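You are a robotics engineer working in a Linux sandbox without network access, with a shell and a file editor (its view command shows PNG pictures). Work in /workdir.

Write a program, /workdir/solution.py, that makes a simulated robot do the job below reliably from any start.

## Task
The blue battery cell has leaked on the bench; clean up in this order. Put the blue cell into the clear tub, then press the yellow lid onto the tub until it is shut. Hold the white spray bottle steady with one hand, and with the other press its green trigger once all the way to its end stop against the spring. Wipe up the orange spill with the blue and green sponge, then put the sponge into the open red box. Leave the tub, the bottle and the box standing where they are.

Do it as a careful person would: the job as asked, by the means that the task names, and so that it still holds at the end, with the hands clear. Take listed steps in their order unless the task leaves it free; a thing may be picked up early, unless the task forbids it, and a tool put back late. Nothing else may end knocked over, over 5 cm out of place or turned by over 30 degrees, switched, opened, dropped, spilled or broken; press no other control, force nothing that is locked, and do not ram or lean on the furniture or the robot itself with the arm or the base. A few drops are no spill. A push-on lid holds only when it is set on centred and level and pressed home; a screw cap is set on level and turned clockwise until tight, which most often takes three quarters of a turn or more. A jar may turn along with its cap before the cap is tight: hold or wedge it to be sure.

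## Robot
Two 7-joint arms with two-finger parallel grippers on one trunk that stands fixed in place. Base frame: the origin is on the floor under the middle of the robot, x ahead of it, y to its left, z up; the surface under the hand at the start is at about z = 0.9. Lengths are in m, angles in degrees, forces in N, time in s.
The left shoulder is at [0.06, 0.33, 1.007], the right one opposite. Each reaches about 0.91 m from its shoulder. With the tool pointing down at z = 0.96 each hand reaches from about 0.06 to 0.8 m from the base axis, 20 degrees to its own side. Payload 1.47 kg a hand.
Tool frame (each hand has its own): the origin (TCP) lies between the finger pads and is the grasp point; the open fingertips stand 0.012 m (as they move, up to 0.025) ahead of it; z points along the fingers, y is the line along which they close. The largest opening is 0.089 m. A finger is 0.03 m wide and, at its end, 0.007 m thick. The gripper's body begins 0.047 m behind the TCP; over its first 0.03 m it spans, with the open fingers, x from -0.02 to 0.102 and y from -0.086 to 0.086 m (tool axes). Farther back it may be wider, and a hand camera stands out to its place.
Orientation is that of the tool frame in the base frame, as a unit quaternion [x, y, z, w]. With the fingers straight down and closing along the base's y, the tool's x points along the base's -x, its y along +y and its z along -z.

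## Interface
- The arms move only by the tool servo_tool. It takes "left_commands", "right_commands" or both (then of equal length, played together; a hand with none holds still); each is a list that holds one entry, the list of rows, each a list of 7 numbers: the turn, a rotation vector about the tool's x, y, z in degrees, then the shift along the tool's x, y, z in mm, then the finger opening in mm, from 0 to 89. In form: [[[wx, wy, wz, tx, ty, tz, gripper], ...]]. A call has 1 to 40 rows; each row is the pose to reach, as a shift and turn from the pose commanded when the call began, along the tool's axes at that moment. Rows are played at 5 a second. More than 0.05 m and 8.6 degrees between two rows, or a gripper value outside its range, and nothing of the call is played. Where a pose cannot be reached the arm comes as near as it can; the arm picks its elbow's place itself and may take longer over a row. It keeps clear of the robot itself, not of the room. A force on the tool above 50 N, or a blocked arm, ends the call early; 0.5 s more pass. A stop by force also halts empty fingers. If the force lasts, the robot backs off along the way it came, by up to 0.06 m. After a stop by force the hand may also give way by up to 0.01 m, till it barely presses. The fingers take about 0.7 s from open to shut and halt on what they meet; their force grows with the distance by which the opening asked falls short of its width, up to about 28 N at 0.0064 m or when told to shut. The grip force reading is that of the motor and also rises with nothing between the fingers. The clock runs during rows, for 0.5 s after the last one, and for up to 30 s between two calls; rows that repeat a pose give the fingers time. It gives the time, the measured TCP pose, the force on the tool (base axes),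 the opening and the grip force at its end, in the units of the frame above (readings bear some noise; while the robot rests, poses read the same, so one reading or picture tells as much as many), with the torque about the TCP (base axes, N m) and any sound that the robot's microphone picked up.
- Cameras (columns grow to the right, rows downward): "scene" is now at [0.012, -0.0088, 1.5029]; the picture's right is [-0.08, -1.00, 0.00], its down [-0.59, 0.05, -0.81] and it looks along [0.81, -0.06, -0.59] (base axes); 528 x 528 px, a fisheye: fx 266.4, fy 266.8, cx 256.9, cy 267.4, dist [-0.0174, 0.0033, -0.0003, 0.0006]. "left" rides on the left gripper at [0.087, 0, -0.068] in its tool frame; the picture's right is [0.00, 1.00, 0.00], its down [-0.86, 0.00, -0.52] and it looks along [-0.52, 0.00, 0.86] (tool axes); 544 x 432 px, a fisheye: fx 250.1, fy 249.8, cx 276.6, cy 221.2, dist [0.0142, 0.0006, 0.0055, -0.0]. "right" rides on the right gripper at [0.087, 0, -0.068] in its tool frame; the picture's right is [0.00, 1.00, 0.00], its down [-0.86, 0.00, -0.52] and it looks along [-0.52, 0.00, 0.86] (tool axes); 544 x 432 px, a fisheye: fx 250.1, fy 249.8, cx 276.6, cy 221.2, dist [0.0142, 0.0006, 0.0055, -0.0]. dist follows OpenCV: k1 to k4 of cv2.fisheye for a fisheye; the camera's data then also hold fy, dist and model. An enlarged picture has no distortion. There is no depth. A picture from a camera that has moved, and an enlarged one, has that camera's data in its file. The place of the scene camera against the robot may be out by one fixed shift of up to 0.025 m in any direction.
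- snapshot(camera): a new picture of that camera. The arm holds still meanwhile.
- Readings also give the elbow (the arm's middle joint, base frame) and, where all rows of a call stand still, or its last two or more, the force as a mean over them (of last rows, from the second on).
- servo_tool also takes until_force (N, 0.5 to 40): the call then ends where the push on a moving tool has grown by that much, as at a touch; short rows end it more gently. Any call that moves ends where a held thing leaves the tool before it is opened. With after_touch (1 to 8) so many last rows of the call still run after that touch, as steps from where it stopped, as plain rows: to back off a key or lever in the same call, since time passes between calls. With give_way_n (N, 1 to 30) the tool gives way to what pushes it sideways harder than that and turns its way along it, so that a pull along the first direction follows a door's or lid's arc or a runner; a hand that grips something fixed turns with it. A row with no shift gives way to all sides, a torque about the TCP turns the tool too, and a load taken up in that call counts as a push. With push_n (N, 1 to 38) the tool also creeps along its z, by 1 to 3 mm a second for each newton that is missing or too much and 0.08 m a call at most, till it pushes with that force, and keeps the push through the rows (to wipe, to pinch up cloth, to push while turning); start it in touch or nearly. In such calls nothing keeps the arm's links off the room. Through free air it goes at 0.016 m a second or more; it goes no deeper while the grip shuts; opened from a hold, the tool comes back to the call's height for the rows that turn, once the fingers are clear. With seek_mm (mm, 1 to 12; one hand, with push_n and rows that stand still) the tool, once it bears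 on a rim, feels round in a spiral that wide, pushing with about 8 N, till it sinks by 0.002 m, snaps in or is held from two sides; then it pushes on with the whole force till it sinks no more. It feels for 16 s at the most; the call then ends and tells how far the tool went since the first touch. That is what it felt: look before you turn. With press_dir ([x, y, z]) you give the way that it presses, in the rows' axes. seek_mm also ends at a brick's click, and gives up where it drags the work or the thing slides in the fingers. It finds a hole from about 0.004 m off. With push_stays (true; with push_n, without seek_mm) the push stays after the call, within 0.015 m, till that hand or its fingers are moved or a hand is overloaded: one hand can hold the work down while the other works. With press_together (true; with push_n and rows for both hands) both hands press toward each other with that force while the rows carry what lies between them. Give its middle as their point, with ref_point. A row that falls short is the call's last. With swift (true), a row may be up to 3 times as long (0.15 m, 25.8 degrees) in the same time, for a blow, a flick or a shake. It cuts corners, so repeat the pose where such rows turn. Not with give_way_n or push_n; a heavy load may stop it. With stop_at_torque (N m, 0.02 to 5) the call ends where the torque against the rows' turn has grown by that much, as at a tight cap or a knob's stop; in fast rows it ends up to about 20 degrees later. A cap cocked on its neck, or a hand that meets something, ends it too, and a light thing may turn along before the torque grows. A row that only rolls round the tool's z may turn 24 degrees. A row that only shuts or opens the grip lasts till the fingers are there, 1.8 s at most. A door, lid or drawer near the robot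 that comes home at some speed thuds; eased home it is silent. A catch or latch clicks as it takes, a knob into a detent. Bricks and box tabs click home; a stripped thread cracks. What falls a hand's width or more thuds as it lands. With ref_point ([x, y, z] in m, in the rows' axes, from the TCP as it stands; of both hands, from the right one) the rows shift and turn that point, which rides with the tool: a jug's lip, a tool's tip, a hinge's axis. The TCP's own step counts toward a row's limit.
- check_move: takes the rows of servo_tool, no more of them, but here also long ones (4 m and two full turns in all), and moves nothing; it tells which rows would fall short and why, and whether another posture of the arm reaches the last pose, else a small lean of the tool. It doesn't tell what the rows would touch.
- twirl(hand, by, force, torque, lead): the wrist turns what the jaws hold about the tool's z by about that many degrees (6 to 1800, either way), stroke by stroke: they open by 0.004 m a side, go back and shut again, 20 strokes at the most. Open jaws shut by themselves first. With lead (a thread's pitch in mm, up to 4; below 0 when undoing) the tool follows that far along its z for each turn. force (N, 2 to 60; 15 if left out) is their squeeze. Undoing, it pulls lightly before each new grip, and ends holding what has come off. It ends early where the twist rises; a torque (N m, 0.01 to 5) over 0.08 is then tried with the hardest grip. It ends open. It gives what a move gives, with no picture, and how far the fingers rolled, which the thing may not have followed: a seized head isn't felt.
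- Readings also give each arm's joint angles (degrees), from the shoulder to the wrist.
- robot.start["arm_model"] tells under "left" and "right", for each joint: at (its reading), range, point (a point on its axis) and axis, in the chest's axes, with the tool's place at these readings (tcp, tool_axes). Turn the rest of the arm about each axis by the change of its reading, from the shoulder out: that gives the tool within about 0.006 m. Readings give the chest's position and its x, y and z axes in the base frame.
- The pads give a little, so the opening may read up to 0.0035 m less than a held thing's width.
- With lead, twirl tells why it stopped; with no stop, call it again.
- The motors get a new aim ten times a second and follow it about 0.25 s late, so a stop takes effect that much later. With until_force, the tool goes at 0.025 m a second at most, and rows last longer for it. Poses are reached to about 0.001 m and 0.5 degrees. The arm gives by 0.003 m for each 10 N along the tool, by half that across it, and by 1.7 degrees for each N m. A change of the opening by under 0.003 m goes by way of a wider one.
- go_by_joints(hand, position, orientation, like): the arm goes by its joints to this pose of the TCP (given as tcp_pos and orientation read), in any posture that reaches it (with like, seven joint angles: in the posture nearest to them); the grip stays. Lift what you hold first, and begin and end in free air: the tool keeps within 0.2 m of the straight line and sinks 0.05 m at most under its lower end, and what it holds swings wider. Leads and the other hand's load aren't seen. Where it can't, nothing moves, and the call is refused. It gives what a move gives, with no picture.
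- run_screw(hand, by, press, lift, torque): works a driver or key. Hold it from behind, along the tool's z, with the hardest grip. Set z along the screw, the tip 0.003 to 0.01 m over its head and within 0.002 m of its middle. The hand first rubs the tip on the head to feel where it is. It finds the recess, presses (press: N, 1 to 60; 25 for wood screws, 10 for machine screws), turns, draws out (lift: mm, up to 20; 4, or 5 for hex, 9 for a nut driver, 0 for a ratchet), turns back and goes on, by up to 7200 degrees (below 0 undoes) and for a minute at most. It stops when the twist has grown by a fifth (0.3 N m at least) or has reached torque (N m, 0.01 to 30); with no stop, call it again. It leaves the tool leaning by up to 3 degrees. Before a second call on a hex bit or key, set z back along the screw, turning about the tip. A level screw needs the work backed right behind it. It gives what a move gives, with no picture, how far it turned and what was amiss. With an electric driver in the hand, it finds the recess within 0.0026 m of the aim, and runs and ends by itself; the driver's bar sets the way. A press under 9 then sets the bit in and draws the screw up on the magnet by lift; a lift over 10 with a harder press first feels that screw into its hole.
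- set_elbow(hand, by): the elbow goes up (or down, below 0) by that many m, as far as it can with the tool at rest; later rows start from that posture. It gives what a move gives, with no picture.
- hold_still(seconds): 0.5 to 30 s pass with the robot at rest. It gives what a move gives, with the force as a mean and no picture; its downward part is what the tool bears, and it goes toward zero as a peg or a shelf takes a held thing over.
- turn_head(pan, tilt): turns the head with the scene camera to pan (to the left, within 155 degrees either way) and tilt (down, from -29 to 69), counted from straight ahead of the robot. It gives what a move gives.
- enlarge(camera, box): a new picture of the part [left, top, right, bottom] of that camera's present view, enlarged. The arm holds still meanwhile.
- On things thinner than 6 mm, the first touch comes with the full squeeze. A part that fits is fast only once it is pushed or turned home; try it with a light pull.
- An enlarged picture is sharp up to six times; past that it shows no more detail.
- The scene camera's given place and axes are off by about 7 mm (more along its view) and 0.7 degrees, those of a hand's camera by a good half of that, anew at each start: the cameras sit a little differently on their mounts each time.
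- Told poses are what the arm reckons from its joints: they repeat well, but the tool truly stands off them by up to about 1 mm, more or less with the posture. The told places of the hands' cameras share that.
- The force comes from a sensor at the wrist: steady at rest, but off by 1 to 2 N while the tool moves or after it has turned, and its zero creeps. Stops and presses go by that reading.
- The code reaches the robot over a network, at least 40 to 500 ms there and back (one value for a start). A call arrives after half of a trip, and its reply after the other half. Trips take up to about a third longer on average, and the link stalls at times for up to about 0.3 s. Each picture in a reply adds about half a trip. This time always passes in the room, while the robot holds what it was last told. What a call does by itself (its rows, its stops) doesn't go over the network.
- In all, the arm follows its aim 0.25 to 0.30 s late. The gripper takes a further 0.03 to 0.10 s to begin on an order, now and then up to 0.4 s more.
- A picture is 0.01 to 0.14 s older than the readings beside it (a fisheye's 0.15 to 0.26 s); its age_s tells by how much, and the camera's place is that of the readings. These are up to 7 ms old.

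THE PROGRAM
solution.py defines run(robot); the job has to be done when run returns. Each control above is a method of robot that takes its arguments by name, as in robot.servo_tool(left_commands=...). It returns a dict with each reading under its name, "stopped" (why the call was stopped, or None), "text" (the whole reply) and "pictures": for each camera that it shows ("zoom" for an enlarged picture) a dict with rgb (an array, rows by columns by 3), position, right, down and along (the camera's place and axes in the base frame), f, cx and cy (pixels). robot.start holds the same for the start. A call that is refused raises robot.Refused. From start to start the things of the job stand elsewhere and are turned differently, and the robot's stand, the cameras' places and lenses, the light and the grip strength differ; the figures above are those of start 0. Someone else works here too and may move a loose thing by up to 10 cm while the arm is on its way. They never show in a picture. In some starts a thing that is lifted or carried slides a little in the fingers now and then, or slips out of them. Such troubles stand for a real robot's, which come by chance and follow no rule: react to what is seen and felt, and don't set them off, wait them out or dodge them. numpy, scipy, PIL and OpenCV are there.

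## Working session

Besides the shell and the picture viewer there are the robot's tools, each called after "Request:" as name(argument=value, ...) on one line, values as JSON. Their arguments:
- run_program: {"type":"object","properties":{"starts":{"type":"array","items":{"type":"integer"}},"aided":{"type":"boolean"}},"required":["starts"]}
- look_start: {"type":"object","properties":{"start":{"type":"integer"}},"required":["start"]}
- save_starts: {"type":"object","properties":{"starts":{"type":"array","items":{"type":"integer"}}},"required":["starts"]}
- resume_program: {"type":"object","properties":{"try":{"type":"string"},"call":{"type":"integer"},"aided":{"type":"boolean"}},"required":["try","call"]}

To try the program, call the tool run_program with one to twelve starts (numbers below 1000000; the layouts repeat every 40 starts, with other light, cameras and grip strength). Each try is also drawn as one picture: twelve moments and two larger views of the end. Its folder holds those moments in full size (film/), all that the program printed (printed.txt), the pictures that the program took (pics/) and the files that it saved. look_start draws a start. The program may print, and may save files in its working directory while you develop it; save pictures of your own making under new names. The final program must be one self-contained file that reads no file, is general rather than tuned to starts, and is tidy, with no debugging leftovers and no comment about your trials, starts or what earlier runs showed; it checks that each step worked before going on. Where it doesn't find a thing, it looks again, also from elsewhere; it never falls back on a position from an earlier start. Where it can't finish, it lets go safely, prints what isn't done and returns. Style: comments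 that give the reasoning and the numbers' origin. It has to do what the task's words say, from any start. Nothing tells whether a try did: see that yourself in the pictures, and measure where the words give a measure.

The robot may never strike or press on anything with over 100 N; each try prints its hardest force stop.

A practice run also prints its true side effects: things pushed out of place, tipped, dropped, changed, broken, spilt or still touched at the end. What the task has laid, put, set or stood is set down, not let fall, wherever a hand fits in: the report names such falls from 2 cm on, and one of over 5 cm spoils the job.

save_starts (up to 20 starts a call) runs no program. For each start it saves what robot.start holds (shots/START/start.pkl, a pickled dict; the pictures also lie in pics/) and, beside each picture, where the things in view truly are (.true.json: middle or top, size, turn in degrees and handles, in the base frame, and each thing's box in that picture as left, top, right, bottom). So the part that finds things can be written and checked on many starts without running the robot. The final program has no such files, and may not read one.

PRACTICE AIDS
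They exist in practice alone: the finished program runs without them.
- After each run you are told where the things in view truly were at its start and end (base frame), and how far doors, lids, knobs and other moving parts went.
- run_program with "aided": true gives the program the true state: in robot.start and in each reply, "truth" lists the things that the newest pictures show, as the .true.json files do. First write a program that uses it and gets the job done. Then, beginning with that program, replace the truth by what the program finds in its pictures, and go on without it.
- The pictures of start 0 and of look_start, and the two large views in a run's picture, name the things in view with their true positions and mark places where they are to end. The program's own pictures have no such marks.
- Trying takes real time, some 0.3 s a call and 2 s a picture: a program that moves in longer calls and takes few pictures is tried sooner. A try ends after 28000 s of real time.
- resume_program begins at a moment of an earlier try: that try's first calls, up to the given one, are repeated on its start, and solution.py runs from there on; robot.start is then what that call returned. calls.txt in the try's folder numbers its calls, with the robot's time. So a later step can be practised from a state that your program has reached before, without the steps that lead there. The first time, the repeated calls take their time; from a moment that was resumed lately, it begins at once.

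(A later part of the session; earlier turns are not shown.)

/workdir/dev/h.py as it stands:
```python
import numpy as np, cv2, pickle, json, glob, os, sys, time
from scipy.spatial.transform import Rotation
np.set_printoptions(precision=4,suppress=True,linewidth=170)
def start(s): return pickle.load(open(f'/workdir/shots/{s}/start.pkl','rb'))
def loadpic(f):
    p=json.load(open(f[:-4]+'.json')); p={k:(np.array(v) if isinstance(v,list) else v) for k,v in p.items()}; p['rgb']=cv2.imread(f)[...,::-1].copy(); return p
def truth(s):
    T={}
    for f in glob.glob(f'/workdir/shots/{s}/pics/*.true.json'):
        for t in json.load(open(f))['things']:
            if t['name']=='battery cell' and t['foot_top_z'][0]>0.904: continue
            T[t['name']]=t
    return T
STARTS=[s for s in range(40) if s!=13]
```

```bash
cd /workdir; cat src/p72_lid.py src/p74_spray.py
```

```text
# ---------------------------------------------------------------- the lid

# The lid is wider than the fingers open. So it is slid till it juts out over the bench's edge,
# with its middle 15 mm inside, and is pinched there, the tips 12 mm deep.
INSET, PINCH = 0.015, LID_RADIUS - 0.012 + tip_ahead(LID_HEIGHT)
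# It is set on 12 mm too far and sloping by 12 degrees, then drawn back by 7 mm more than that: its
# skirt has 3 mm of play on the tub, and the tub's place is known to 4 mm.
BEYOND, SLOPE, PULL = 0.012, 12, 0.007


def pinch_runs(lid, az, roll):
    """Level fingers, one under and one over the lid. The pinch; the lift, up and inward, so that the
    lid is over the bench should it slip; and the pose 4 cm before the pinch."""
    R = tool(az, 88, roll)
    p = lid + LID_HEIGHT / 2 * UP - PINCH * heading(az)
    return [(p, R), (p + 0.06 * UP + 0.02 * heading(az), R), (p - 0.04 * R[..., 2], R)]


def pinched(roll):
    """The lid in the axes of the tool that pinches it."""
    R = tool(0, 90, roll).T
    return Thing("lid", R @ np.array([PINCH, 0, -LID_HEIGHT / 2]), R)


def cover_runs(tub, held):
    """The lid too far over the tub, its far side low, so that its skirt hangs outside the far rim
    while the lower finger still clears the near one. Then the fingers' way out, back and up."""
    az = np.arange(0, 360, 10)
    axes = turn(2, az) @ turn(1, SLOPE)
    p, R = holding(held, tub.p + (TUB_HEIGHT + 0.002) * UP + BEYOND * heading(az), axes)
    out = p - (BEYOND + PULL + 0.038) * axes[:, :, 0]
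    return [(p, R), (out, R), (out + 0.03 * UP, R), (p + 0.04 * UP, R)], 0.0


def slide_runs(lid, goal):
    """The fingers, 70 mm apart, stand behind the lid like the sides of a V and so keep it centred."""
    way = unit(goal - lid)
    R = tool(azimuth(way), 0, np.array([0, 180]))
    behind = (0.014 + np.sqrt(LID_RADIUS ** 2 - 0.035 ** 2)) * way
    low = (0.0025 + tip_ahead(0.07)) * UP + 0 * R[:, 0]
    start, end = lid - behind + low - 0.014 * way, goal - behind + low
    return [(start, R), (end, R), (end - 0.012 * way + 0.07 * UP, R), (start + 0.07 * UP, R)], 0.0


def slide_lid(job, hand, goal):
    job.rig.fingers(hand, 0.07)
    (start, R), (end, _), (above, _), (over, _) = job.approach(hand, "lid", lambda lid: slide_runs(lid.p, goal), 0.07, ("bench", "lid"))
    job.rig.move(hand, (over, R), start + 0.02 * UP)
    job.rig.move(hand, start, until_force=5)
    job.rig.move(hand, end, speed=0.06, rest=1)
    job.rig.move(hand, at_height(above, end[2]), above)
    job.note(Thing("lid", goal, np.eye(3)))


def pinches(job, spots, inward, cost):
    """The ways to pinch the lid at these spots from which it also gets onto the tub, the
    cheapest first: cost, hand, spot, azimuths and roll. At a slant of over 45 degrees
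    the lower finger would meet the bench."""
    index, slant = grid(range(len(spots)), np.arange(-45, 46, 15))
    index, options = index.astype(int), []
    for hand in HANDS:
        for roll in (90, -90):
            held = pinched(roll)
            cover = job.alone(hand, cover_runs(job.things["tub"], held)[0], 0.015, load=held.filling(), skip=("tub", "lid"))
            runs = pinch_runs(spots[index], inward[index] + slant, roll)
            for total, i, _ in cover and job.alone(hand, runs, 0.03, cost[index] + np.abs(slant) / 100, 20, skip=("lid",)):
                options.append((total + cover[0][0], hand, spots[index[i]], inward[index[i]], roll))
    return sorted(options, key=lambda option: option[0])


def pinch_lid(job, hand, inward, roll):
    job.park(OTHER[hand])
    job.rig.fingers(hand, 0.03)
    slant = np.arange(-45, 46, 5)
    runs = pinch_runs(job.things["lid"].p, inward + slant, roll)
    i = job.go(hand, job.plan.reach(hand, runs, 0.03, np.abs(slant) / 100, skip=("lid",), keep=8), "to pinch the lid")
    (p, R), (lifted, _), (before, _) = [(p[i], R[i]) for p, R in runs]
    job.rig.move(hand, (before, R))
    job.rig.move(hand, p, until_force=5)
    job.take(hand, "lid", 0.0)
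    job.held[hand] = pinched(roll)
    job.check_hold(hand)
    job.rig.move(hand, p + 0.015 * UP, lifted, speed=0.08)
    job.check_hold(hand)


def fetch_lid(job):
    """Brings the lid to the edge and takes it. It is pushed where the fingers have room behind it and
    a straight way ahead, since that is exact; else it is dragged, leg by leg."""
    for _ in range(9):
        refine_edge(job.bench, job.inspect("lid"), job.things["lid"].p)
        job.plan.obstacles["bench"] = job.bench.solids()
        lid = job.things["lid"].p
        if abs(job.bench.inside(lid) - INSET) < 0.007:
            for _, hand, _, inward, roll in pinches(job, lid[None], azimuth(-job.bench.outward(lid))[None], np.zeros(1))[:1]:
                return pinch_lid(job, hand, inward, roll)
        spots, inward = job.bench.edge_spots(INSET, lid)
        far = np.linalg.norm(spots - lid, axis=1)
        straight = elbow_room(job, "lid", np.linspace(lid, spots, 20)).min(0) > 0
        options = pinches(job, spots, inward, np.where((elbow_room(job, "lid", spots) > 0.01) & (far > 0.005), 4 * far + ~straight, np.inf))
        first(options, "place at the edge to pinch the lid")
        costs = {tuple(spot): cost for cost, _, spot, _, _ in options[::-1] if cost < options[0][0] + 2}
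        slides = [(costs[tuple(spot)] + cheapest(job.alone(hand, slide_runs(lid, spot)[0], 0.07, skip=("bench", "lid"))), hand, tuple(spot))
                  for spot in spots[straight] if tuple(spot) in costs for hand in HANDS]
        cost, hand, spot = min(slides, default=(np.inf, None, None))
        if np.isfinite(cost):
            slide_lid(job, hand, np.array(spot))
        else:
            drag_toward(job, "lid", np.array(list(costs)), np.array(list(costs.values())) / 4)
    raise Trouble("the lid does not come to lie at the edge")


def cover_tub(job, hand):
    (p, R), (out, _), (above, _), (over, _) = job.approach(hand, "tub", lambda tub: cover_runs(tub, job.held[hand]), 0.015, ("tub",))
    job.check_hold(hand)
    job.rig.move(hand, (over, R))
    if not job.lower(hand, p, force=1.5):
        raise Trouble("the lid met no rim")
    # Drawn back along its own slope, just clear of the rim, the skirt hooks the tub and centres it.
    rise = (job.rig.pose(hand)[0][2] + 0.001 - p[2]) * UP
    job.rig.move(hand, (p + rise, R))
    job.rig.move(hand, p + rise + (BEYOND + PULL) * unit(out - p), speed=0.012)
    job.let_go(hand, 0.014)
    job.rig.move(hand, out + rise, speed=0.1)
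    job.rig.move(hand, above)
    job.note(Thing("lid", job.things["tub"].p + (SHUT_HEIGHT - LID_HEIGHT + 0.002) * UP, np.eye(3)))


def press_runs(lid):
    p, R, lean = fingertips_on(at_height(lid.p, BENCH + SHUT_HEIGHT))
    return [(p, R), (p + 0.06 * UP, R)], lean / 30


def press_lid(job, hand):
    """Tells whether the lid is home: it snaps at about 13 N, and one that rides on the rim stays 4 mm too high."""
    job.rig.fingers(hand, 0.0)
    (p, R), (over, _) = job.approach(hand, "lid", press_runs, 0.0, ("lid", "tub"))
    job.rig.move(hand, (over, R))
    job.lower(hand, p + 0.004 * UP, beyond=0.01)
    job.rig.glide(hand, p - 0.014 * UP, speed=0.008, until_force=22)
    snapped = "snap" in job.rig.state["text"]
    job.rig.move(hand, p + 0.012 * UP, speed=0.05)
    home = snapped or job.lower(hand, p) and job.rig.pose(hand)[0][2] < p[2] + 0.0015
    job.rig.move(hand, over)
    return home


def nudge_runs(lid, tub):
    """A lid that rides on the rim hangs lowest where it juts out. Pushed from there with the back
    of the shut fingers, it slides till its skirt meets the tub, and drops into place."""
    out = heading(azimuth(lid.p - tub.p))
    lean, roll = grid((0, -20, 20, -40, 40), (0, 180))
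    R = tool(azimuth(out) + 90, lean, roll)
    tips = at_height(tub.p, BENCH + TUB_HEIGHT - 0.012) - tip_ahead(0.0) * R[:, :, 2]
    start = tips + (np.linalg.norm((lid.p - tub.p)[:2]) + LID_RADIUS + 0.020) * out
    return [(tips + (LID_RADIUS + 0.002) * out, R), (start, R), (start + 0.05 * UP, R)], np.abs(lean) / 40


def nudge_lid(job):
    poses, cost = nudge_runs(job.things["lid"], job.things["tub"])
    hand = min(HANDS, key=lambda h: cheapest(job.alone(h, poses, 0.0, cost, skip=("lid", "tub"))))
    job.park(OTHER[hand])
    job.rig.fingers(hand, 0.0)
    i = job.go(hand, job.plan.reach(hand, poses, 0.0, cost, skip=("lid", "tub")), "to centre the lid")
    end, start, over = (p[i] for p, _ in poses)
    job.rig.move(hand, start, until_force=4)
    job.rig.move(hand, end, speed=0.012)
    job.rig.move(hand, start, over)


def lid_on_tub(job):
    return job.things["lid"].p[2] > BENCH + 0.06


def shut_the_tub(job):
    if not job.holder("lid") and not lid_on_tub(job):
        job.inspect("tub")
        fetch_lid(job)
    if job.holder("lid"):
        cover_tub(job, job.holder("lid"))
    hand = job.nearer(job.things["tub"].p)
    for _ in range(4):
        job.inspect("lid", hand)
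        if not lid_on_tub(job):
            raise Trouble("the lid is not on the tub")
        if press_lid(job, hand):
            return
        # Under the lid the tub shows only from the side.
        views = []
        for _ in range(2):
            views.append(job.face(hand, job.things["lid"].p - 0.04 * UP, "lid", 50, views))
        job.find("lid", views, job.things["lid"].p, 0.125)
        job.find("tub", views, job.things["lid"].p, 0.05)
        nudge_lid(job)
    raise Trouble("the lid does not go home")

# ---------------------------------------------------------------- the spray

TRIGGER = np.array([0.046, 0.0, 0.209])     # near the trigger's free end, in the bottle's axes
STROKE = 0.017                              # how far that point travels to the end stop
AJAR = 0.05                                 # clears the collar, and leaves a finger room behind the trigger


def hold_runs(bottle, sideways=False):
    """Holds close to the trigger's height, so that its push cannot tip the bottle: by the flat
    sides of the head, from any side that is square to them, or by the collar from behind. A hold
    on the collar from the side blocks the trigger, but does for carrying."""
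    tilt, roll = grid(np.arange(-60, 91, 15), (0, 180))
    head = tool(0 * tilt, tilt, roll), np.tile([-0.012, 0, 0.249], (len(tilt), 1)), np.abs(tilt - 20) / 150
    az, tilt, roll, z = grid(np.arange(-105, 106, 7.5) if sideways else (-30, -15, 15, 30), (60, 68, 75, 82, 90), (0, 180), (0.208, 0.199))
    collar = tool(az, tilt, roll), z[:, None] * UP, 0.8 + np.minimum(np.abs(az), 45) / 60 + 30 * (0.208 - z)
    R, pads, cost = (np.concatenate(both) for both in zip(head, collar))
    p, R = bottle.p + (pads - 0.013 * R[:, :, 2]) @ bottle.R.T, bottle.R @ R
    return [(p, R), (p - 0.07 * R[:, :, 2], R)], cost


def trigger_runs(bottle):
    """Shut fingers, flat, push the trigger back: with their tip where they come from the front,
    with their corner or their side where they come from the side."""
    slant, tilt, roll = grid(np.arange(-120, 121, 10), (90, 75, 60, 105), (90, -90))
    R = bottle.R @ tool(180 + slant, tilt, roll)
    back = -bottle.R[:, 0]
    side = 0.015 * np.clip(np.abs(slant) / 40, 0, 1) * np.sign(R[:, :, 0] @ back)
    depth = tip_ahead(0.0) - 0.012 * np.clip((np.abs(slant) - 50) / 30, 0, 1)
    p = bottle.p + bottle.R @ TRIGGER - side[:, None] * R[:, :, 0] - depth[:, None] * R[:, :, 2]
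    cost = (np.abs(slant) / 100) ** 3 + np.abs(tilt - 90) / 60
    return [(p + (STROKE + 0.004) * back, R), (p, R), (p - 0.035 * back, R)], cost


def choose_hold(job, bottle):
    """The hand and the hold that leave the other hand the best way to the trigger, or None."""
    options = []
    (holds, hold_cost), (pushes, push_cost) = hold_runs(bottle), trigger_runs(bottle)
    for hand in HANDS:
        if job.plan.reach(OTHER[hand], pushes, 0.0, push_cost, skip=("bottle",), other=None):
            for cost, i, postures in job.alone(hand, holds, AJAR, hold_cost, skip=("bottle",), keep=8):
                holder = np.concatenate(job.plan.body(hand, postures[0], 0.024))
                for more, _, _ in job.plan.reach(OTHER[hand], pushes, 0.0, push_cost, skip=("bottle",), other=holder):
                    options.append((cost + more, hand, i))
    return min(options, default=None)


def push_trigger(job, hand):
    """One stroke. The spring takes 5 N at first and 10 N at the end, so 13 N after a full travel
    is the end stop. The holding hand works against what its own arm gives."""
    rig, holder, bottle = job.rig, OTHER[hand], job.things["bottle"]
    poses, cost = trigger_runs(bottle)
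    back = -bottle.R[:, 0]
    rig.fingers(hand, 0.0)
    i = job.go(hand, job.plan.reach(hand, poses, 0.0, cost, skip=("bottle",)), "to the trigger")
    p, R = poses[1][0][i], poses[1][1][i]
    rig.move(hand, (p - 0.010 * back, R), speed=0.05, rest=3)
    zero, anchor, (steady, axes) = rig.force(hand), rig.pose(holder)[0], rig.aim[holder]
    depth, force, touch, against = -0.010, 0.0, None, 0.0
    while force < 13 and depth < 0.045:
        depth += 0.004 if force < 8.5 else 0.002
        against += 0.7 * (rig.pose(holder)[0] - anchor) @ back
        stopped = rig.rows({hand: [(p + depth * back, R, 0.0)] * 3, holder: [(steady - against * back, axes, 0.0)] * 3})
        force, apart = (zero - rig.force(hand)) @ back, (rig.pose(hand)[0] - rig.pose(holder)[0]) @ back
        touch = apart if touch is None and force > 2 else touch
        if stopped:
            break
    rig.rows({hand: [(p + d * back, R, 0.0) for d in np.linspace(depth, -0.035, 7)[1:]],
              holder: [(steady - s * against * back, axes, 0.0) for s in (0.6, 0.3, 0, 0, 0, 0)]})
    if force < 13 or apart - touch < 0.011:
        raise Trouble(f"the trigger did not go to its stop: {force:.0f} N at the end")
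    job.sprayed = True


def hold_bottle(job, hand, runs, skip=("bottle",)):
    """Shuts a hand on the bottle's head; gives the run, whose first pose is the hold."""
    job.rig.fingers(hand, AJAR)
    run = job.approach(hand, "bottle", runs, AJAR, skip)
    job.rig.move(hand, run[-1])
    job.rig.move(hand, run[0], until_force=4)
    if not 0.018 < job.rig.fingers(hand, 0.0) < 0.036:
        job.rig.fingers(hand, AJAR)
        job.rig.move(hand, run[-1], speed=0.08)
        raise Trouble("the fingers did not close on the bottle's head")
    return run


def carry_runs(job, bottle, goal):
    """It hangs only 15 mm high, so that it stays standing should it slip."""
    ((p, R), (over, _)), cost = hold_runs(bottle, True)
    shift, lift = goal - bottle.p, 0.015 * UP
    poses = [p, p + lift, p + shift + lift, p + shift, over + shift, over]
    return [(place, R) for place in poses], np.where(job.plan.hand_room(p, R, AJAR) > 0.002, cost, np.inf)


def carrier(job, goal):
    """What it costs to carry the bottle straight to a goal, and the hand that does it."""
    bottle = job.things["bottle"]
    room = job.plan.room(bottle.filling() + np.linspace(0, 1, 12)[:, None, None] * np.append(goal - bottle.p, 0), ("bench", "bottle"))
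    poses, cost = carry_runs(job, bottle, goal)
    cost = cost + (0 if room.min() > min(room[0], room[-1], 0.013) - 0.003 else np.inf)
    return min((cheapest(job.alone(hand, poses, AJAR, cost, skip=("bottle", "carried"))), hand) for hand in HANDS)


def carry_bottle(job, goal):
    hand = carrier(job, goal)[1]
    _, lifted, hanging, (down, _), away, _ = hold_bottle(job, hand, lambda bottle: carry_runs(job, bottle, goal), ("bottle", "carried"))
    try:
        job.rig.move(hand, lifted, hanging, speed=0.05)
        job.lower(hand, down, force=6)      # it weighs 8 N
    finally:
        job.rig.fingers(hand, AJAR)
        job.note(Thing("bottle", job.things["bottle"].p + at_height(job.rig.pose(hand)[0] - lifted[0], 0), job.things["bottle"].R))
    job.rig.move(hand, away, speed=0.08)


def within_reach(job):
    """The nearest free place, off the spill, where both hands get at the bottle, and to and from which it can be carried."""
    bottle = job.things["bottle"]
    places = sheet(bottle.p, 0.36, 0.03).reshape(-1, 3)
    far = np.max([np.linalg.norm(places - arm.shoulder, axis=1) for arm in job.rig.arms.values()], 0)
    there = bottle.filling() + np.column_stack([places - bottle.p, 0 * far])[:, None]
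    room = job.plan.room(there, ("bench", "bottle"))
    dry = gap(there, np.column_stack([job.spill + 0.03 * UP, 0 * job.spill[:, 0]])) > 0.005
    for i in np.argsort(np.linalg.norm(places - bottle.p, axis=1) + 2 * np.maximum(0, far - 0.8)):
        if far[i] < 0.93 and room[i] > 0.02 and dry[i] and job.bench.inside(places[i]) > 0.07 and np.isfinite(carrier(job, places[i])[0]):
            job.note(Thing("bottle", places[i], bottle.R))
            serves = choose_hold(job, job.things["bottle"]) and np.isfinite(carrier(job, bottle.p)[0])
            job.note(bottle)
            if serves:
                return places[i]
    raise Trouble("the two hands cannot both reach the bottle")


def look_at_bottle(job):
    """Its white head hides the green parts from above, so it is looked at from two sides."""
    job.inspect("bottle", slant=50, unlike=[job.inspect("bottle", slant=50)])
    return job.things["bottle"]


def spray(job):
    """A bottle that only one hand can reach is brought nearer for this, and put back afterwards."""
    if not job.sprayed:      # only once, whatever goes wrong afterwards
        choice = choose_hold(job, look_at_bottle(job))
        if not choice:
            job.bottle_home = job.bottle_home or job.things["bottle"]
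            carry_bottle(job, within_reach(job))
            choice = choose_hold(job, look_at_bottle(job))
        if not choice:
            raise Trouble("the two hands cannot both reach the bottle")
        _, hand, index = choice

        def runs(bottle):
            poses, cost = hold_runs(bottle)
            return poses, np.where(np.arange(len(cost)) == index, cost, np.inf)

        _, over = hold_bottle(job, hand, runs)
        try:
            push_trigger(job, OTHER[hand])
            job.park(OTHER[hand])
        finally:
            job.rig.fingers(hand, AJAR)
            job.rig.glide(hand, over, speed=0.08)
    for _ in range(3):
        if not job.bottle_home or np.linalg.norm(look_at_bottle(job).p - job.bottle_home.p) < 0.015:
            return
        carry_bottle(job, job.bottle_home.p)
    raise Trouble("the bottle is not back in its place")
```

```bash
cd /workdir; cat src/p76_wipe.py src/p78_box.py; cat dev/fix.py dev/log.py dev/ed.py dev/ub.sh; wc -l dev/mock.py
```

```text
# ---------------------------------------------------------------- the spill

SWATH = np.array([0.030, 0.018])    # half length and half width of the part of the sponge that bears


def stroke_runs(job, held, spill):
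    """Straight strokes over the spill, with the sponge turned any way, each cut to the longest
    piece on which the hand stays clear. Gives the runs (end, start, over the start), and which
    spill points each one covers."""
    yaw, axis, lane = grid(np.arange(0, 360, 15), (0, 1), np.arange(-0.06, 0.061, 0.01))
    axis = axis.astype(int)
    along, across = heading(yaw + 90 * axis), heading(yaw + 90 * axis + 90)
    middle = at_height(spill.mean(0), BENCH + 0.016) + lane[:, None] * across
    u = np.einsum("npk,nk->np", spill - middle[:, None], along)
    near = np.abs(np.einsum("npk,nk->np", spill - middle[:, None], across)) < SWATH[1 - axis][:, None]
    steps = np.linspace(np.where(near, u, 0).min(1) - 0.025, np.where(near, u, 0).max(1) + 0.025, 9).T
    p, R = holding(held, middle[:, None] + steps[..., None] * along[:, None], (turn(2, yaw) @ face_down(held))[:, None])
    free = np.zeros(steps.shape, bool)
    useful = near.any(1)
    free[useful] = job.plan.hand_room(p[useful], R[useful], openings(held)[1], held.filling(), ("bench", "sponge")) > 0.006
    length = np.zeros(steps.shape, int)
    for k in range(steps.shape[1]):
        length[:, k] = (length[:, k - 1] + 1) * free[:, k]
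    rows, last = np.arange(len(yaw)), length.argmax(1)
    begin = np.minimum(last - length[rows, last] + 1, last)
    reach = SWATH[axis][:, None] - 0.005
    covered = near & (u > steps[rows, begin][:, None] - reach) & (u < steps[rows, last][:, None] + reach) & (last > begin)[:, None]
    return [(p[rows, last], R[:, 0]), (p[rows, begin], R[:, 0]), (p[rows, begin] + 0.04 * UP, R[:, 0])], covered


def best_stroke(job, hand, held, spill):
    poses, covered = stroke_runs(job, held, spill)
    cost = np.where(covered.any(1), 6 * (1 - covered.mean(1)), np.inf)
    found = job.alone(hand, poses, openings(held)[1], cost, 3, load=held.filling(), skip=("bench", "sponge"))
    return found, poses, covered


def spill_left(job, hand):
    """What two looks from different sides show of the spill, within 2 cm of where it lay. Where
    neither look reaches, it counts as still there."""
    middle, views, left = job.spill.mean(0), [], []
    for slant in (0, 20):
        views.append(job.face(hand, middle, "", slant, views))
        places, wet = find_spill(views[-1:], middle, 0.1, 0.004)
        left += [p for p in places[wet] if np.linalg.norm(job.spill - p, axis=1).min() < 0.02]
    shown = sum(view.sample(job.spill[None], "free")[0][0] for view in views)
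    return np.reshape(left + list(job.spill[shown < 0.5]), (-1, 3))


def wipe(job):
    if not job.holder("sponge"):
        job.inspect("box")
        boxing = {hand: min(cost for cost, _ in boxing_grips(job, hand)) for hand in HANDS}

        def errand(hand, held):      # the other hand is to put it into the box
            return min(boxing[OTHER[hand]], boxing[hand] + 3, 12) + cheapest(best_stroke(job, hand, held, job.spill[::4])[0])

        fetch_sponge(job, errand)
    hand, left = job.holder("sponge"), job.spill
    for _ in range(4):
        while len(left):
            found, poses, covered = best_stroke(job, hand, job.held[hand], left)
            if not found:
                break
            job.park(OTHER[hand])
            i = job.go(hand, found, "to the spill")
            (end, R), (start, _), (over, _) = [(p[i], R[i]) for p, R in poses]
            job.rig.move(hand, (over, R))
            job.check_hold(hand)
            if not job.lower(hand, start + 0.004 * UP, force=2.5, beyond=0.012):
                raise Trouble("the sponge did not touch the bench")
            z = job.rig.pose(hand)[0][2]
            job.rig.move(hand, at_height(end, z), at_height(start, z), speed=0.08)
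            job.rig.move(hand, over)
            left = left[~covered[i]]
        left = spill_left(job, hand)
        if len(left) < 3:      # two points of 4 mm are within the pictures' noise
            return
    raise Trouble("some of the spill is left")

# ---------------------------------------------------------------- the sponge into the box

# Across the sponge's width the fingers have no room to open in the box. So the other hand takes it
# over across its thickness: from an end or a corner (degrees round from a long side, and where the
# pads' middle lies on it).
THICKNESS_GRIPS = [(90, -0.039, 0.0), (55, -0.033, 0.020), (30, -0.027, 0.021)]
HALF_TURNS = [np.eye(3), turn(0, 180), turn(1, 180), turn(2, 180)]      # these leave its shape as it is


def boxing_grips(job, hand):
    """The grips across the thickness, in the sponge's axes, with what it costs this hand to box it so."""
    options = []
    for angle, x, y in THICKNESS_GRIPS:
        for roll in (90, -90):
            R = tool(angle - 90, 90, roll)
            grip = np.array([x, y, 0]) - 0.012 * R[:, 2], R
            options.append((stow_cost(job, hand, in_hand("sponge", grip)), grip))
    return options


def choose_meeting(job, giver, offers):
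    """The grip, of those offered with their costs, and the pose of the sponge in which both hands
    can hold it, low over the bench in front of the robot and with the fingers leaning toward each other."""
    taker, held, random = OTHER[giver], job.held[giver], np.random.default_rng(0)
    fist = placed(hand_spheres(job.rig.opening[giver]), -held.R.T @ held.p, held.R.T)
    options = []
    for cost, (p, R) in sorted(offers, key=lambda offer: offer[0]):
        for flip in HALF_TURNS:
            grip = flip @ p, flip @ R
            taken = in_hand("sponge", grip)
            wide = openings(taken)[0]
            room = min(gap(placed(hand_spheres(opening), *grip), fist) for opening in openings(taken)[:2])
            if room < 0.003 or cost >= min(options, default=(np.inf,))[0] - 1:
                continue
            places = random.uniform((0.3, -0.15, BENCH + 0.1), (0.5, 0.15, BENCH + 0.35), (3000, 3))
            axes = Rotation.random(3000, random).as_matrix()
            (p1, R1), (p2, R2) = holding(held, places, axes), holding(taken, places, axes)
            across = np.array([0.3, -1 if giver == "left" else 1, -0.5])
            awkward = (2 - R1[:, :, 2] @ unit(across) - R2[:, :, 2] @ unit(across * (1, -1, 1)) + 3 * (places[:, 2] - BENCH - 0.1)
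                       + np.maximum(0, 1 - room / 0.01) + np.where(job.bench.inside(places) > 0.03, cost, np.inf))
            for total, i, postures in job.plan.reach(giver, [(p1, R1), (p1 - 0.06 * R1[:, :, 2], R1)], OPEN, awkward, job.load(giver), other=None, keep=6):
                other = np.concatenate(job.plan.body(giver, postures[0], job.rig.opening[giver]))
                run = [(p2[i], R2[i]), (p2[i] - 0.06 * R2[i, :, 2], R2[i])]
                for more, _, _ in job.plan.reach(taker, run, wide, other=other, keep=1):
                    options.append((total + more, len(options), postures[0], grip))
    return first(sorted(options), "place where both hands can hold the sponge")[2:]


def hand_over(job, giver, offers):
    taker, held = OTHER[giver], job.held[giver]
    job.park(taker)
    posture, grip = choose_meeting(job, giver, offers)
    job.go(giver, [(0, 0, [posture])], "to the other hand")
    job.check_hold(giver)
    p, R = job.rig.pose(giver)
    job.note(Thing("sponge", p + R @ held.p, R @ held.R))
    sponge, (wide, squeeze, _) = job.things["sponge"], openings(in_hand("sponge", grip))
    there, axes = sponge.p + sponge.R @ grip[0], sponge.R @ grip[1]
    try:
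        job.rig.fingers(taker, wide)
        job.go(taker, job.plan.reach(taker, [(there, axes), (there - 0.06 * axes[:, 2], axes)], wide, skip=("sponge",)), "to the sponge")
        # Between the pads the sponge may have slid or turned.
        views = [job.view(taker)]
        seen = fit(sponge, views, [0, 2, 4], axes=R)
        if match(seen, views) > max(match(sponge, views) + 0.15, ENOUGH["sponge"]):
            job.note(seen)
            there, axes = seen.p + seen.R @ grip[0], seen.R @ grip[1]
        job.check_hold(giver)
        job.rig.move(taker, (there - 0.05 * axes[:, 2], axes), there, until_force=5)
        job.take(taker, "sponge", squeeze)
        if not job.holds(taker):
            job.held[taker] = None
            job.rig.fingers(taker, wide)
            job.rig.move(taker, there - 0.06 * axes[:, 2])
            raise Trouble("the other hand did not get hold of the sponge")
    finally:
        job.plan.obstacles.pop("sponge", None)
    job.rig.fingers(giver, OPEN)
    job.held[giver] = None
    job.rig.move(giver, p - 0.06 * R[:, 2], speed=0.08)
    job.check_hold(taker)
    job.park(giver)


def sponge_in_box(job, view):
    """Whether a view from above has at least 12 square cm of the sponge's colours, half of its
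    smallest face, in the box's opening, with no more than a tenth of that patch beyond the walls."""
    box = job.things["box"]
    places = sheet(box.middle(), 0.14, 0.002)
    patches, _ = ndimage.label(blur(sum(view.sample(places, "blue", "green")), 1) > 0.4)
    within = (np.abs((places - box.p) @ box.R)[..., :2] < (0.078, 0.053)).all(-1)
    sponge = np.isin(patches, patches[within]) & (patches > 0)
    return (sponge & within).sum() > max(300, 0.9 * sponge.sum())


def box_the_sponge(job):
    if not job.holder("sponge"):
        if sponge_in_box(job, job.inspect("box")):
            return
        fetch_sponge(job, lambda hand, held: float(hand == job.nearer(job.things["box"].p)))
    offers = {hand: boxing_grips(job, hand) for hand in HANDS}
    best = {hand: min(cost for cost, _ in offers[hand]) for hand in HANDS}
    for _ in range(2):
        hand = job.holder("sponge")
        taker, held = OTHER[hand], job.held[hand]
        if stow_cost(job, hand, held) + 6 * (not by_thickness(held)) <= min(best[taker] + 1, best[hand] + 3):
            break
        # If only this hand gets to the box, the other takes the sponge in any way and hands it back.
        hand_over(job, hand, offers[taker] if best[taker] + 1 <= best[hand] + 3 else [(0.0, grip) for _, grip in offers[taker]])
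    hand = job.holder("sponge")
    stow(job, hand)
    if not sponge_in_box(job, job.inspect("box", hand)):
        raise Trouble("the sponge is not in the box")
def dev_frame(lid):
    """bench frame from the lid's truth: start-1 frame -> base"""
    R=turn(2,lid['yaw']+90); return at_height(lid['centre'],0)-R@np.array([0.42,0.3,0]),R
def dev_world(job,lid):
    o,R=dev_frame(lid)
    job.bench=Bench(o+R@np.array([0.7,0.15,0]),lid['yaw']+90,(0.4,0.7))
    O=job.plan.obstacles
    O['bench']=job.bench.solids()
    O['clutter']=[b.moved(o,R) for b in (block((0.655,0.815),(-0.335,-0.105),(0.9,0.97)),block((0.76,0.815),(-0.33,-0.2),(0.9,1.03)),block((0.71,0.81),(-0.175,-0.125),(0.9,1.13)),
        block((0.76,0.92),(0.26,0.46),(0.9,0.98)),block((0.83,1.05),(0.55,0.8),(0.9,1.04)),block((1.03,1.1),(-0.55,0.02),(0.9,1.04)),block((0.57,0.79),(-0.53,-0.35),(0.9,0.925)),
        block((0.3,1.2),(-1.2,-0.6),(0,1.02)),block((0.75,1.3),(-1.2,-0.6),(0,2)),block((0.2,1.2),(0.9,1.5),(0,1.1)))]
def true_thing(name,t):
    if name=='sponge':
        C=np.array(t['corners']); e=C[1]-C[0]
        if np.linalg.norm(e[:2])<0.075: e=C[2]-C[1]
        return Thing(name,t['centre'],turn(2,azimuth(e)))
    foot=at_height(t['centre'],t['foot_top_z'][0] if name=='lid' else 0.9)
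    if name=='cell': return Thing(name,t['centre'],np.eye(3) if t['tilt']<45 else turn(2,t['yaw'])@turn(1,90))
    if name=='bottle': return Thing(name,foot+0.0045*heading(t['yaw']),turn(2,t['yaw']+180))
    return Thing(name,foot,turn(2,t['yaw']) if name=='box' else np.eye(3))
NAMES={'cell':'battery cell','tub':'sample tub','lid':'tub lid','sponge':'cleaning sponge','box':'reject box','bottle':'spray bottle'}
import pickle,time,traceback
np.set_printoptions(precision=4,suppress=True,linewidth=200)
LOG=open('log.txt','w'); SHOTS=[]; TRUTH={}; STATE={'n':0,'step':'start'}
def log(*a): print(*a,file=LOG,flush=True)
def upd(r):
    T=r.get('truth') or []
    for t in T:
        if t['name']=='tub lid' and 'tray' not in STATE: o,R=dev_frame(t); STATE['tray']=(o+R@[0.835,0.36,0])[:2]
    for t in T:
        if t['name']=='battery cell' and 0.9045<t['foot_top_z'][0]<0.912 and np.linalg.norm(np.array(t['centre'][:2])-STATE.get('tray',np.array(t['centre'][:2])))<0.13: continue
        o=TRUTH.get(t['name'])
        if o and (np.linalg.norm(np.array(o['centre'])-t['centre'])>0.0015 or o.get('now')!=t.get('now')): log('      moved',t['name'],o['centre'],'->',t['centre'],'tilt',t.get('tilt'),'yaw',t.get('yaw'),t.get('now',''))
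        TRUTH[t['name']]=t
_call=Rig.call
def call(s,name,**a):
    r=_call(s,name,**a); STATE['n']+=1
    h=a.get('hand') or ('left' if 'left_commands' in a else 'right' if 'right_commands' in a else None)
    if h and h+'_tcp_pos' in r:
        extra=[l for l in r['text'].split('\n') if not l.startswith(('t:','left_','right_','chest','head','left joints','right joints','stopped in'))]
        dq=np.abs(np.array(r[h+'_joint angles'])-a['like']).max().round() if 'like' in a else ''
        log(STATE['n'],name[:5],h[0],r['t'],r[h+'_tcp_pos'],'F',r[h+'_force'],'w',r[h+'_grip_width'],r[h+'_finger_force'],dq,(r['stopped'] or '')[:120],*extra)
    elif name!='hold_still': log(STATE['n'],name,a,len(SHOTS))
    upd(r); return r
Rig.call=call
_view=Job.view
def view(job,cam):
    v=_view(job,cam); v.index=len(SHOTS)
    SHOTS.append(dict(n=STATE['n'],cam=cam,step=STATE['step'],by=[f.name for f in traceback.extract_stack()[-6:-1]],truth=dict(TRUTH),mount=job.mount[cam],
        things={k:(t.p,t.R) for k,t in job.things.items()},
        state={k:v for k,v in job.rig.state.items() if k not in('pictures','truth','text')},held={h:(v.name,v.p,v.R) for h,v in job.held.items() if v}))
    pickle.dump(SHOTS,open('shots.pkl','wb')); return v
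Job.view=view
_note=Job.note
def note(job,t):
    T=TRUTH.get(NAMES[t.name]); e=''
    if T: T=true_thing(t.name,T); e=f"err {np.round(1000*(t.p-T.p))} {wrap(azimuth(t.R[:,0])-azimuth(T.R[:,0]),180 if t.name=='sponge' else 360):.0f}"
    log('   note',t.name,t.p,f'{azimuth(t.R[:,0]):.0f} up {t.R[2].round(1)}',e); _note(job,t)
Job.note=note
_persist=persist
def persist(job,what,step,names=()):
    STATE['step']=step.__name__; STATE['job']=job; log('==',step.__name__,f'cpu {time.process_time():.0f}')
    if step.__name__=='survey': upd(job.rig.robot.start)
    def logged(job):
        try: return step(job)
        except Trouble: log(traceback.format_exc()); raise
    return _persist(job,what,logged,names)
_find=Job.find
def find(job,name,views,middle,radius,*a):
    ok=_find(job,name,views,middle,radius,*a); log('   find',name,[getattr(v,'index',None) for v in views],radius,ok,f'q {match(job.things[name],job.unmixed(name,views)):.2f}' if name!='tub' and name in job.things else f"q {STATE.get('qt',0):.2f}"); return ok
Job.find=find
_spot=Job.spot
def spot(job,name,view):
    ok=_spot(job,name,view)
    if name!='tub': log('   spot',name,view.index,ok,f'q {match(job.things[name],job.unmixed(name,[view])):.2f}')
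    return ok
Job.spot=spot
_ft=find_tub
def find_tub(*a):
    r=_ft(*a); STATE['qt']=r[1]; return r
def sub(f,a,b):
    f=f if '/' in f else __import__('glob').glob(f'/workdir/src/{f}*')[0]
    s=open(f).read(); assert s.count(a)==1,(f,s.count(a),a); open(f,'w').write(s.replace(a,b))
def between(f,a,z,b):
    """replace from marker a up to (not including) marker z"""
    f=f if '/' in f else __import__('glob').glob(f'/workdir/src/{f}*')[0]
    s=open(f).read(); i=s.index(a); j=s.index(z,i+1) if z else len(s); open(f,'w').write(s[:i]+b+s[j:])
cd /workdir; cat src/p*.py dev/fix.py dev/log.py $1 > solution.py; python3 -c "import ast;ast.parse(open('/workdir/solution.py').read())"
87 dev/mock.py
```

```bash
cd /workdir; cat dev/mock.py; cat dev/sv.py; grep -h -i -E "leant|blocked|lean" runs/01[4-8]_*/log.txt | cut -c1-330 | head -20
```

```text
# kinematic dry run of the planning on saved layouts: python3 mock.py [starts]   (env STEPS=...)
from h import *
import traceback
SRC=sorted(glob.glob('/workdir/src/p*.py'))
for f in SRC:
    if 'p9' not in f: exec(compile(open(f).read(),f,'exec'))
exec(open('/workdir/dev/fix.py').read())
SP=pickle.load(open('/workdir/dev/spills.pkl','rb'))
LIDS={0:(0.88,-0.2,90),21:(0.83,-0.25,90),8:(0.52,0.3,-90),31:(0.52,0.3,-90)}
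class V0: pass
def _view(job,hand):
    v=V0(); p,R=job.rig.pose(hand); v.p=p+R@CAMERA; return v
Job.view=_view
Job.spot=lambda job,name,view:True
def fit(t,*a,**k): return t
def match(*a): return 1
def refine_edge(*a): pass
def spill_left(job,hand): job.face(hand,job.spill.mean(0)); return job.spill[:0]
def sponge_in_box(job,view): return np.linalg.norm((job.things['sponge'].p-job.things['box'].p)[:2])<0.06
class Done(Exception): pass
_pt=push_trigger
def push_trigger(j,h):
    try: _pt(j,h)
    except Done: j.rig.move(h,j.rig.pose(h)[0]+0.025*j.things['bottle'].R[:,0]); j.sprayed=True
class Bot:
    class Refused(Exception): pass
    def __init__(s,st): s.start=dict(st); s.st={k:v for k,v in st.items() if k not in('pictures','arm_model')}; s.st.update(stopped=None,text='snap'); s.legs=0; s.nul=0; s.deg=0; s.nrows=0
    def set(s,h,q):
        p,R=s.job.rig.arms[h].pose(q); s.st=dict(s.st); s.st[h+'_joint angles']=q; s.st[h+'_tcp_pos']=p; s.st[h+'_orientation']=Rotation.from_matrix(R).as_quat()
    def hold_still(s,seconds): return s.st
    def go_by_joints(s,hand,position,orientation,like):
        s.nul+=1; s.deg+=np.abs(np.array(like)-s.st[hand+'_joint angles']).max(); s.set(hand,np.array(like)); s.st['stopped']=None; return s.st
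    def servo_tool(s,until_force=None,**k):
        if len([c for c in k if 'commands' in c])==2: raise Done()
        h='left' if 'left_commands' in k else 'right'; arm=s.job.rig.arms[h]; q=np.array(s.st[h+'_joint angles']); p0,R0=s.job.rig.aim[h]
        for r in k[h+'_commands'][0]:
            s.nrows+=1; s.legs+=1
            q,miss=arm.follow(q,p0+R0@np.array(r[3:6])/1000,R0@Rotation.from_rotvec(r[:3],degrees=True).as_matrix())
            if miss>0.002 or arm.slack(q)<0: s.warn.add(f'short:{s.step}')
        s.set(h,q); g=r[6]/1000; held=s.job.held[h]
        s.st[h+'_grip_width']=max(g,{'shut_the_tub':0.009,'tub_the_cell':0.018,'spray':0.024}.get(s.step,0.0))
        s.st[h+'_finger_force']=4
        s.st['stopped']='touch' if until_force in(1.5,2,2.5,22) else None
        return s.st
def setup(n):
    T=truth(n); bot=Bot(start(n)); job=Job(bot); bot.job=job; bot.warn=set(); bot.step='survey'
    if n in LIDS: T['tub lid']={'centre':[*LIDS[n][:2],0.905],'yaw':LIDS[n][2],'foot_top_z':[0.9,0.909]}
    dev_world(job,T['tub lid'])
    for k,v in NAMES.items(): job.note(true_thing(k,T[v]))
    job.spill=SP[n][::2]
    for h in HANDS: bot.set(h,job.parking(h)[0][2][0]); job.rig.state=bot.st; job.rig.aim[h]=job.rig.pose(h)
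    return bot,job
_ho=hand_over
def hand_over(job,giver,offers):
    _ho(job,giver,offers); h=job.held[OTHER[giver]]; p,R=job.rig.pose(OTHER[giver]); job.rig.robot.info.append(f'{giver[0]}>a{np.degrees(np.arcsin(abs(h.R[2,0])-1e-9)):.0f} z{p[2]:.2f}')
def _tr(name,fmt):
    f=globals()[name]
    def g(job,*a): job.rig.robot.info.append(fmt(job,*a)); return f(job,*a)
    globals()[name]=g
_tr('drag',lambda j,h,n,g:f'drag{h[0]}{g[:2].round(2)}'); _tr('slide_lid',lambda j,h,g:f'V{h[0]}{g[:2].round(2)}'); _tr('carry_bottle',lambda j,g:f'carry{g[:2].round(2)}'); _tr('pinch_lid',lambda j,h,*a:f'p{h[0]}')
_way=Planner.way
def way(s,*a):
    w=_way(s,*a)
    if w is None: s.rig.robot.info.append('noway')
    return w
Planner.way=way
_sw=Job.swing
def swing(s,*a):
    ok=_sw(s,*a)
    if not ok: s.rig.robot.info.append('stray')
    return ok
Job.swing=swing
if __name__=='__main__':
  steps=os.environ.get('STEPS','tub_the_cell,shut_the_tub,spray,wipe,box_the_sponge').split(',')
  for n in [int(a) for a in sys.argv[1:]] or STARTS:
    t=time.time(); bot,job=setup(n); out=bot.info=[]
    for st in steps:
        bot.step=st; l=bot.legs
        try: globals()[st](job); out.append(f'{bot.legs-l}')
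        except Trouble as e:
            out.append(f'[{st}: {e}]')
            for h in HANDS:
                if job.held[h]: job.held[h]=None
            for h in HANDS: bot.set(h,job.rest[h][0][2][0]); job.rig.state=bot.st; job.rig.aim[h]=job.rig.pose(h)
    if 'box_the_sponge' in steps:
        b,g=job.things['box'],job.things['sponge']; rest,bey=settling(((g.p-b.p)@b.R)[None],(b.R.T@g.R)[None]); out.append('sink %.0f rest %.0f beyond %.0f'%(1000*(g.p[2]-.9-rest[0]),1000*rest[0],1000*bey[0]))
    print(n,*out,'null',bot.nul,'rows',bot.nrows,bot.warn or '',f'{time.time()-t:.0f}s',flush=True)
# replay of the survey on logged pictures: python3 sv.py run...
from v import *
import traceback,v as VV
def err(t,T): return f"{np.round(1000*(t.p-T.p)[:2]).astype(int)}"+(f"{wrap(azimuth(t.R[:,0])-azimuth(T.R[:,0]),180 if t.name=='sponge' else 360):+.0f}" if t.name in('box','bottle','sponge') else '')
class Bot:
    def __init__(s,st): s.start=st
Rig.fingers=lambda *a:0
Q={}
_s=search
def search(name,views,prior):
    r=_s(name,views,prior); Q[name]=r[1]; return r
_t=find_tub
def find_tub(*a):
    r=_t(*a); Q['tub']=r[1]; return r
VV.search=search; VV.find_tub=find_tub
def replay(r,first=0):
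    S=shots(r)[first:first+12]; V=[mk(s) for s in S]
    VV.look_round=lambda job:{h:[v for v,s in zip(V,S) if s['cam']==h] for h in HANDS}
    job=Job(Bot(start(int(r.split('start')[1])%40))); note=''
    try: survey(job)
    except Trouble as e: note=str(e)
    return job,S,V,note
if __name__=='__main__':
  for r in sys.argv[1:]:
    t0=time.time(); job,S,V,note=replay(r); T=S[-1]['truth']
    print(r,*[f"{k} {err(t,true_thing(k,T[NAMES[k]])) if NAMES[k] in T else ''} q{Q[k]:.2f} |" for k,t in job.things.items()],note,{k:round(float(q),2) for k,q in Q.items() if k not in job.things} or '',f'{time.time()-t0:.0f}s',flush=True)
      moved cleaning sponge [0.556, -0.151, 0.916] -> [0.555, -0.151, 0.978] tilt None yaw None 
      moved cleaning sponge [0.555, -0.151, 0.978] -> [0.547, -0.058, 0.948] tilt None yaw None 
      moved cleaning sponge [0.547, -0.058, 0.948] -> [0.547, -0.059, 0.927] tilt None yaw None 
      moved cleaning sponge [0.547, -0.059, 0.927] -> [0.547, -0.058, 0.918] tilt None yaw None 
      moved cleaning sponge [0.546, -0.058, 0.917] -> [0.547, -0.058, 0.947] tilt None yaw None 
      moved cleaning sponge [0.547, -0.058, 0.947] -> [0.472, -0.034, 0.949] tilt None yaw None 
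      moved cleaning sponge [0.472, -0.034, 0.949] -> [0.472, -0.032, 0.948] tilt None yaw None 
      moved cleaning sponge [0.472, -0.032, 0.948] -> [0.472, -0.033, 0.926] tilt None yaw None 
      moved cleaning sponge [0.472, -0.033, 0.926] -> [0.472, -0.033, 0.918] tilt None yaw None 
      moved cleaning sponge [0.473, -0.033, 0.918] -> [0.472, -0.033, 0.948] tilt None yaw None 
      moved cleaning sponge [0.472, -0.033, 0.948] -> [0.474, -0.072, 1.026] tilt None yaw None 
      moved cleaning sponge [0.474, -0.072, 1.026] -> [0.45, -0.012, 1.035] tilt None yaw None 
      moved cleaning sponge [0.45, -0.013, 1.035] -> [0.442, 0.054, 0.966] tilt None yaw None 
      moved cleaning sponge [0.442, 0.054, 0.966] -> [0.383, 0.13, 1.036] tilt None yaw None 
      moved cleaning sponge [0.383, 0.13, 1.035] -> [0.382, 0.127, 1.037] tilt None yaw None 
      moved cleaning sponge [0.382, 0.127, 1.037] -> [0.38, 0.125, 1.038] tilt None yaw None 
      moved cleaning sponge [0.38, 0.125, 1.038] -> [0.528, 0.181, 1.154] tilt None yaw None 
      moved cleaning sponge [0.528, 0.181, 1.154] -> [0.647, 0.265, 1.271] tilt None yaw None 
      moved cleaning sponge [0.647, 0.265, 1.271] -> [0.792, 0.094, 1.016] tilt None yaw None 
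      moved cleaning sponge [0.792, 0.095, 1.017] -> [0.792, 0.096, 0.986] tilt None yaw None 
```

```bash
cd /workdir; grep -h -E "leant|blocked|touched|brushed" runs/01[4-8]_*/log.txt | cut -c1-420 | head -14; grep -n -E "Trouble|While" runs/018_start0/printed.txt runs/018_start21/printed.txt | cut -c1-300 | head -30
```

```text
136 go_by l 203.0 [0.5526, -0.2615, 1.0693] F [-0.4, -0.9, 0.2] w 0.0605 0.0 4.0 stopped (left hand): the arm was blocked (forearm on something outside); the commanded pose is now the measured one the left forearm leant on something, up to 20 N stops so far: 1 stopped (left hand): the arm was blocked (forearm on something outside); the commanded pose is now the measured one
<run_path>.Trouble: stopped (left hand): the arm was blocked (forearm on something outside); the commanded pose is now the measured one
358 servo l 588.2 [0.7402, 0.2652, 1.1218] F [1.5, 0.3, 1.0] w 0.0499 0.0   the left wrist leant on something, up to 7 N
362 servo l 595.1 [0.4083, 0.5636, 1.4627] F [0.8, -1.9, 0.2] w 0.0499 0.1   the left wrist leant on something, up to 6 N
439 servo l 722.6 [0.7417, 0.3808, 1.1368] F [-3.4, 1.5, -1.8] w 0.0499 0.1  stopped in row 13 (left hand): the arm was blocked (hand on something outside); the commanded pose is now the measured o the left wrist leant on something, up to 57 N hardest press of base, trunk or arm so far: 56 N stops so far: 1
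<run_path>.Trouble: stopped in row 13 (left hand): the arm was blocked (hand on something outside); the commanded pose is now the measured one
511 servo l 850.5 [0.7424, 0.2643, 1.1228] F [-3.7, 1.2, -1.7] w 0.0499 0.0   the left wrist leant on something, up to 8 N hardest press of base, trunk or arm so far: 56 N stops so far: 1
512 go_by l 851.7 [0.7415, 0.2632, 1.1192] F [-3.7, 1.3, -2.2] w 0.0499 0.1 0.0  the left wrist leant on something, up to 20 N hardest press of base, trunk or arm so far: 56 N stops so far: 1
515 servo l 853.9 [0.7412, 0.2663, 1.1211] F [-3.7, 0.9, -1.9] w 0.0499 0.0   the left wrist leant on something, up to 12 N hardest press of base, trunk or arm so far: 56 N stops so far: 1
516 servo l 857.2 [0.8125, 0.2778, 1.1226] F [-0.4, 0.0, 0.2] w 0.0499 0.4   the left wrist leant on something, up to 38 N hardest press of base, trunk or arm so far: 56 N stops so far: 1
517 servo l 858.4 [0.8128, 0.2792, 1.122] F [-0.2, 0.7, 0.1] w 0.0 18.7   the left wrist leant on something, up to 29 N hardest press of base, trunk or arm so far: 56 N stops so far: 1
518 servo l 860.0 [0.8133, 0.2786, 1.122] F [-0.5, 0.1, -0.2] w 0.0499 0.0   the left wrist leant on something, up to 28 N hardest press of base, trunk or arm so far: 56 N stops so far: 1
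519 servo l 861.6 [0.7412, 0.2651, 1.1222] F [0.2, 0.2, 0.0] w 0.0499 0.0   the left wrist leant on something, up to 40 N hardest press of base, trunk or arm so far: 56 N stops so far: 1
521 servo l 871.5 [0.3503, 0.5718, 1.4357] F [3.6, -2.4, 1.4] w 0.0499 0.0   the left wrist leant on something, up to 8 N hardest press of base, trunk or arm so far: 56 N stops so far: 1
runs/018_start0/printed.txt:1:While trying to shut the tub: the right hand finds no way to a viewpoint
runs/018_start0/printed.txt:2:While trying to shut the tub: stopped in row 1 (right hand): the force on the tool changed by as much as was asked; the commanded pose now lies on the row's line, as far along as the tool got
runs/018_start0/printed.txt:3:While trying to spray once: the left hand finds no way to the bottle
runs/018_start0/printed.txt:4:While trying to spray once: stopped in row 13 (left hand): the arm was blocked (hand on something outside); the commanded pose is now the measured one
runs/018_start0/printed.txt:5:While trying to spray once: the fingers did not close on the bottle's head
runs/018_start0/printed.txt:6:While trying to spray once: the fingers did not close on the bottle's head
runs/018_start0/printed.txt:7:While trying to spray once: the fingers did not close on the bottle's head
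runs/018_start21/printed.txt:1:While trying to shut the tub: the left hand finds no way to centre the lid
runs/018_start21/printed.txt:2:While trying to shut the tub: the lid is not where it was
runs/018_start21/printed.txt:3:While trying to spray once: stopped in row 6 (left hand): the arm was blocked (upper arm on something outside); the commanded pose is now the measured one
runs/018_start21/printed.txt:4:While trying to spray once: stopped (left hand): the arm was blocked (upper arm on something outside); the commanded pose is now the measured one
runs/018_start21/printed.txt:5:While trying to spray once: stopped in row 35 (left hand): the arm was blocked; the commanded pose is now the measured one
runs/018_start21/printed.txt:6:While trying to spray once: stopped in row 37 (left hand): the arm was blocked; the commanded pose is now the measured one
```

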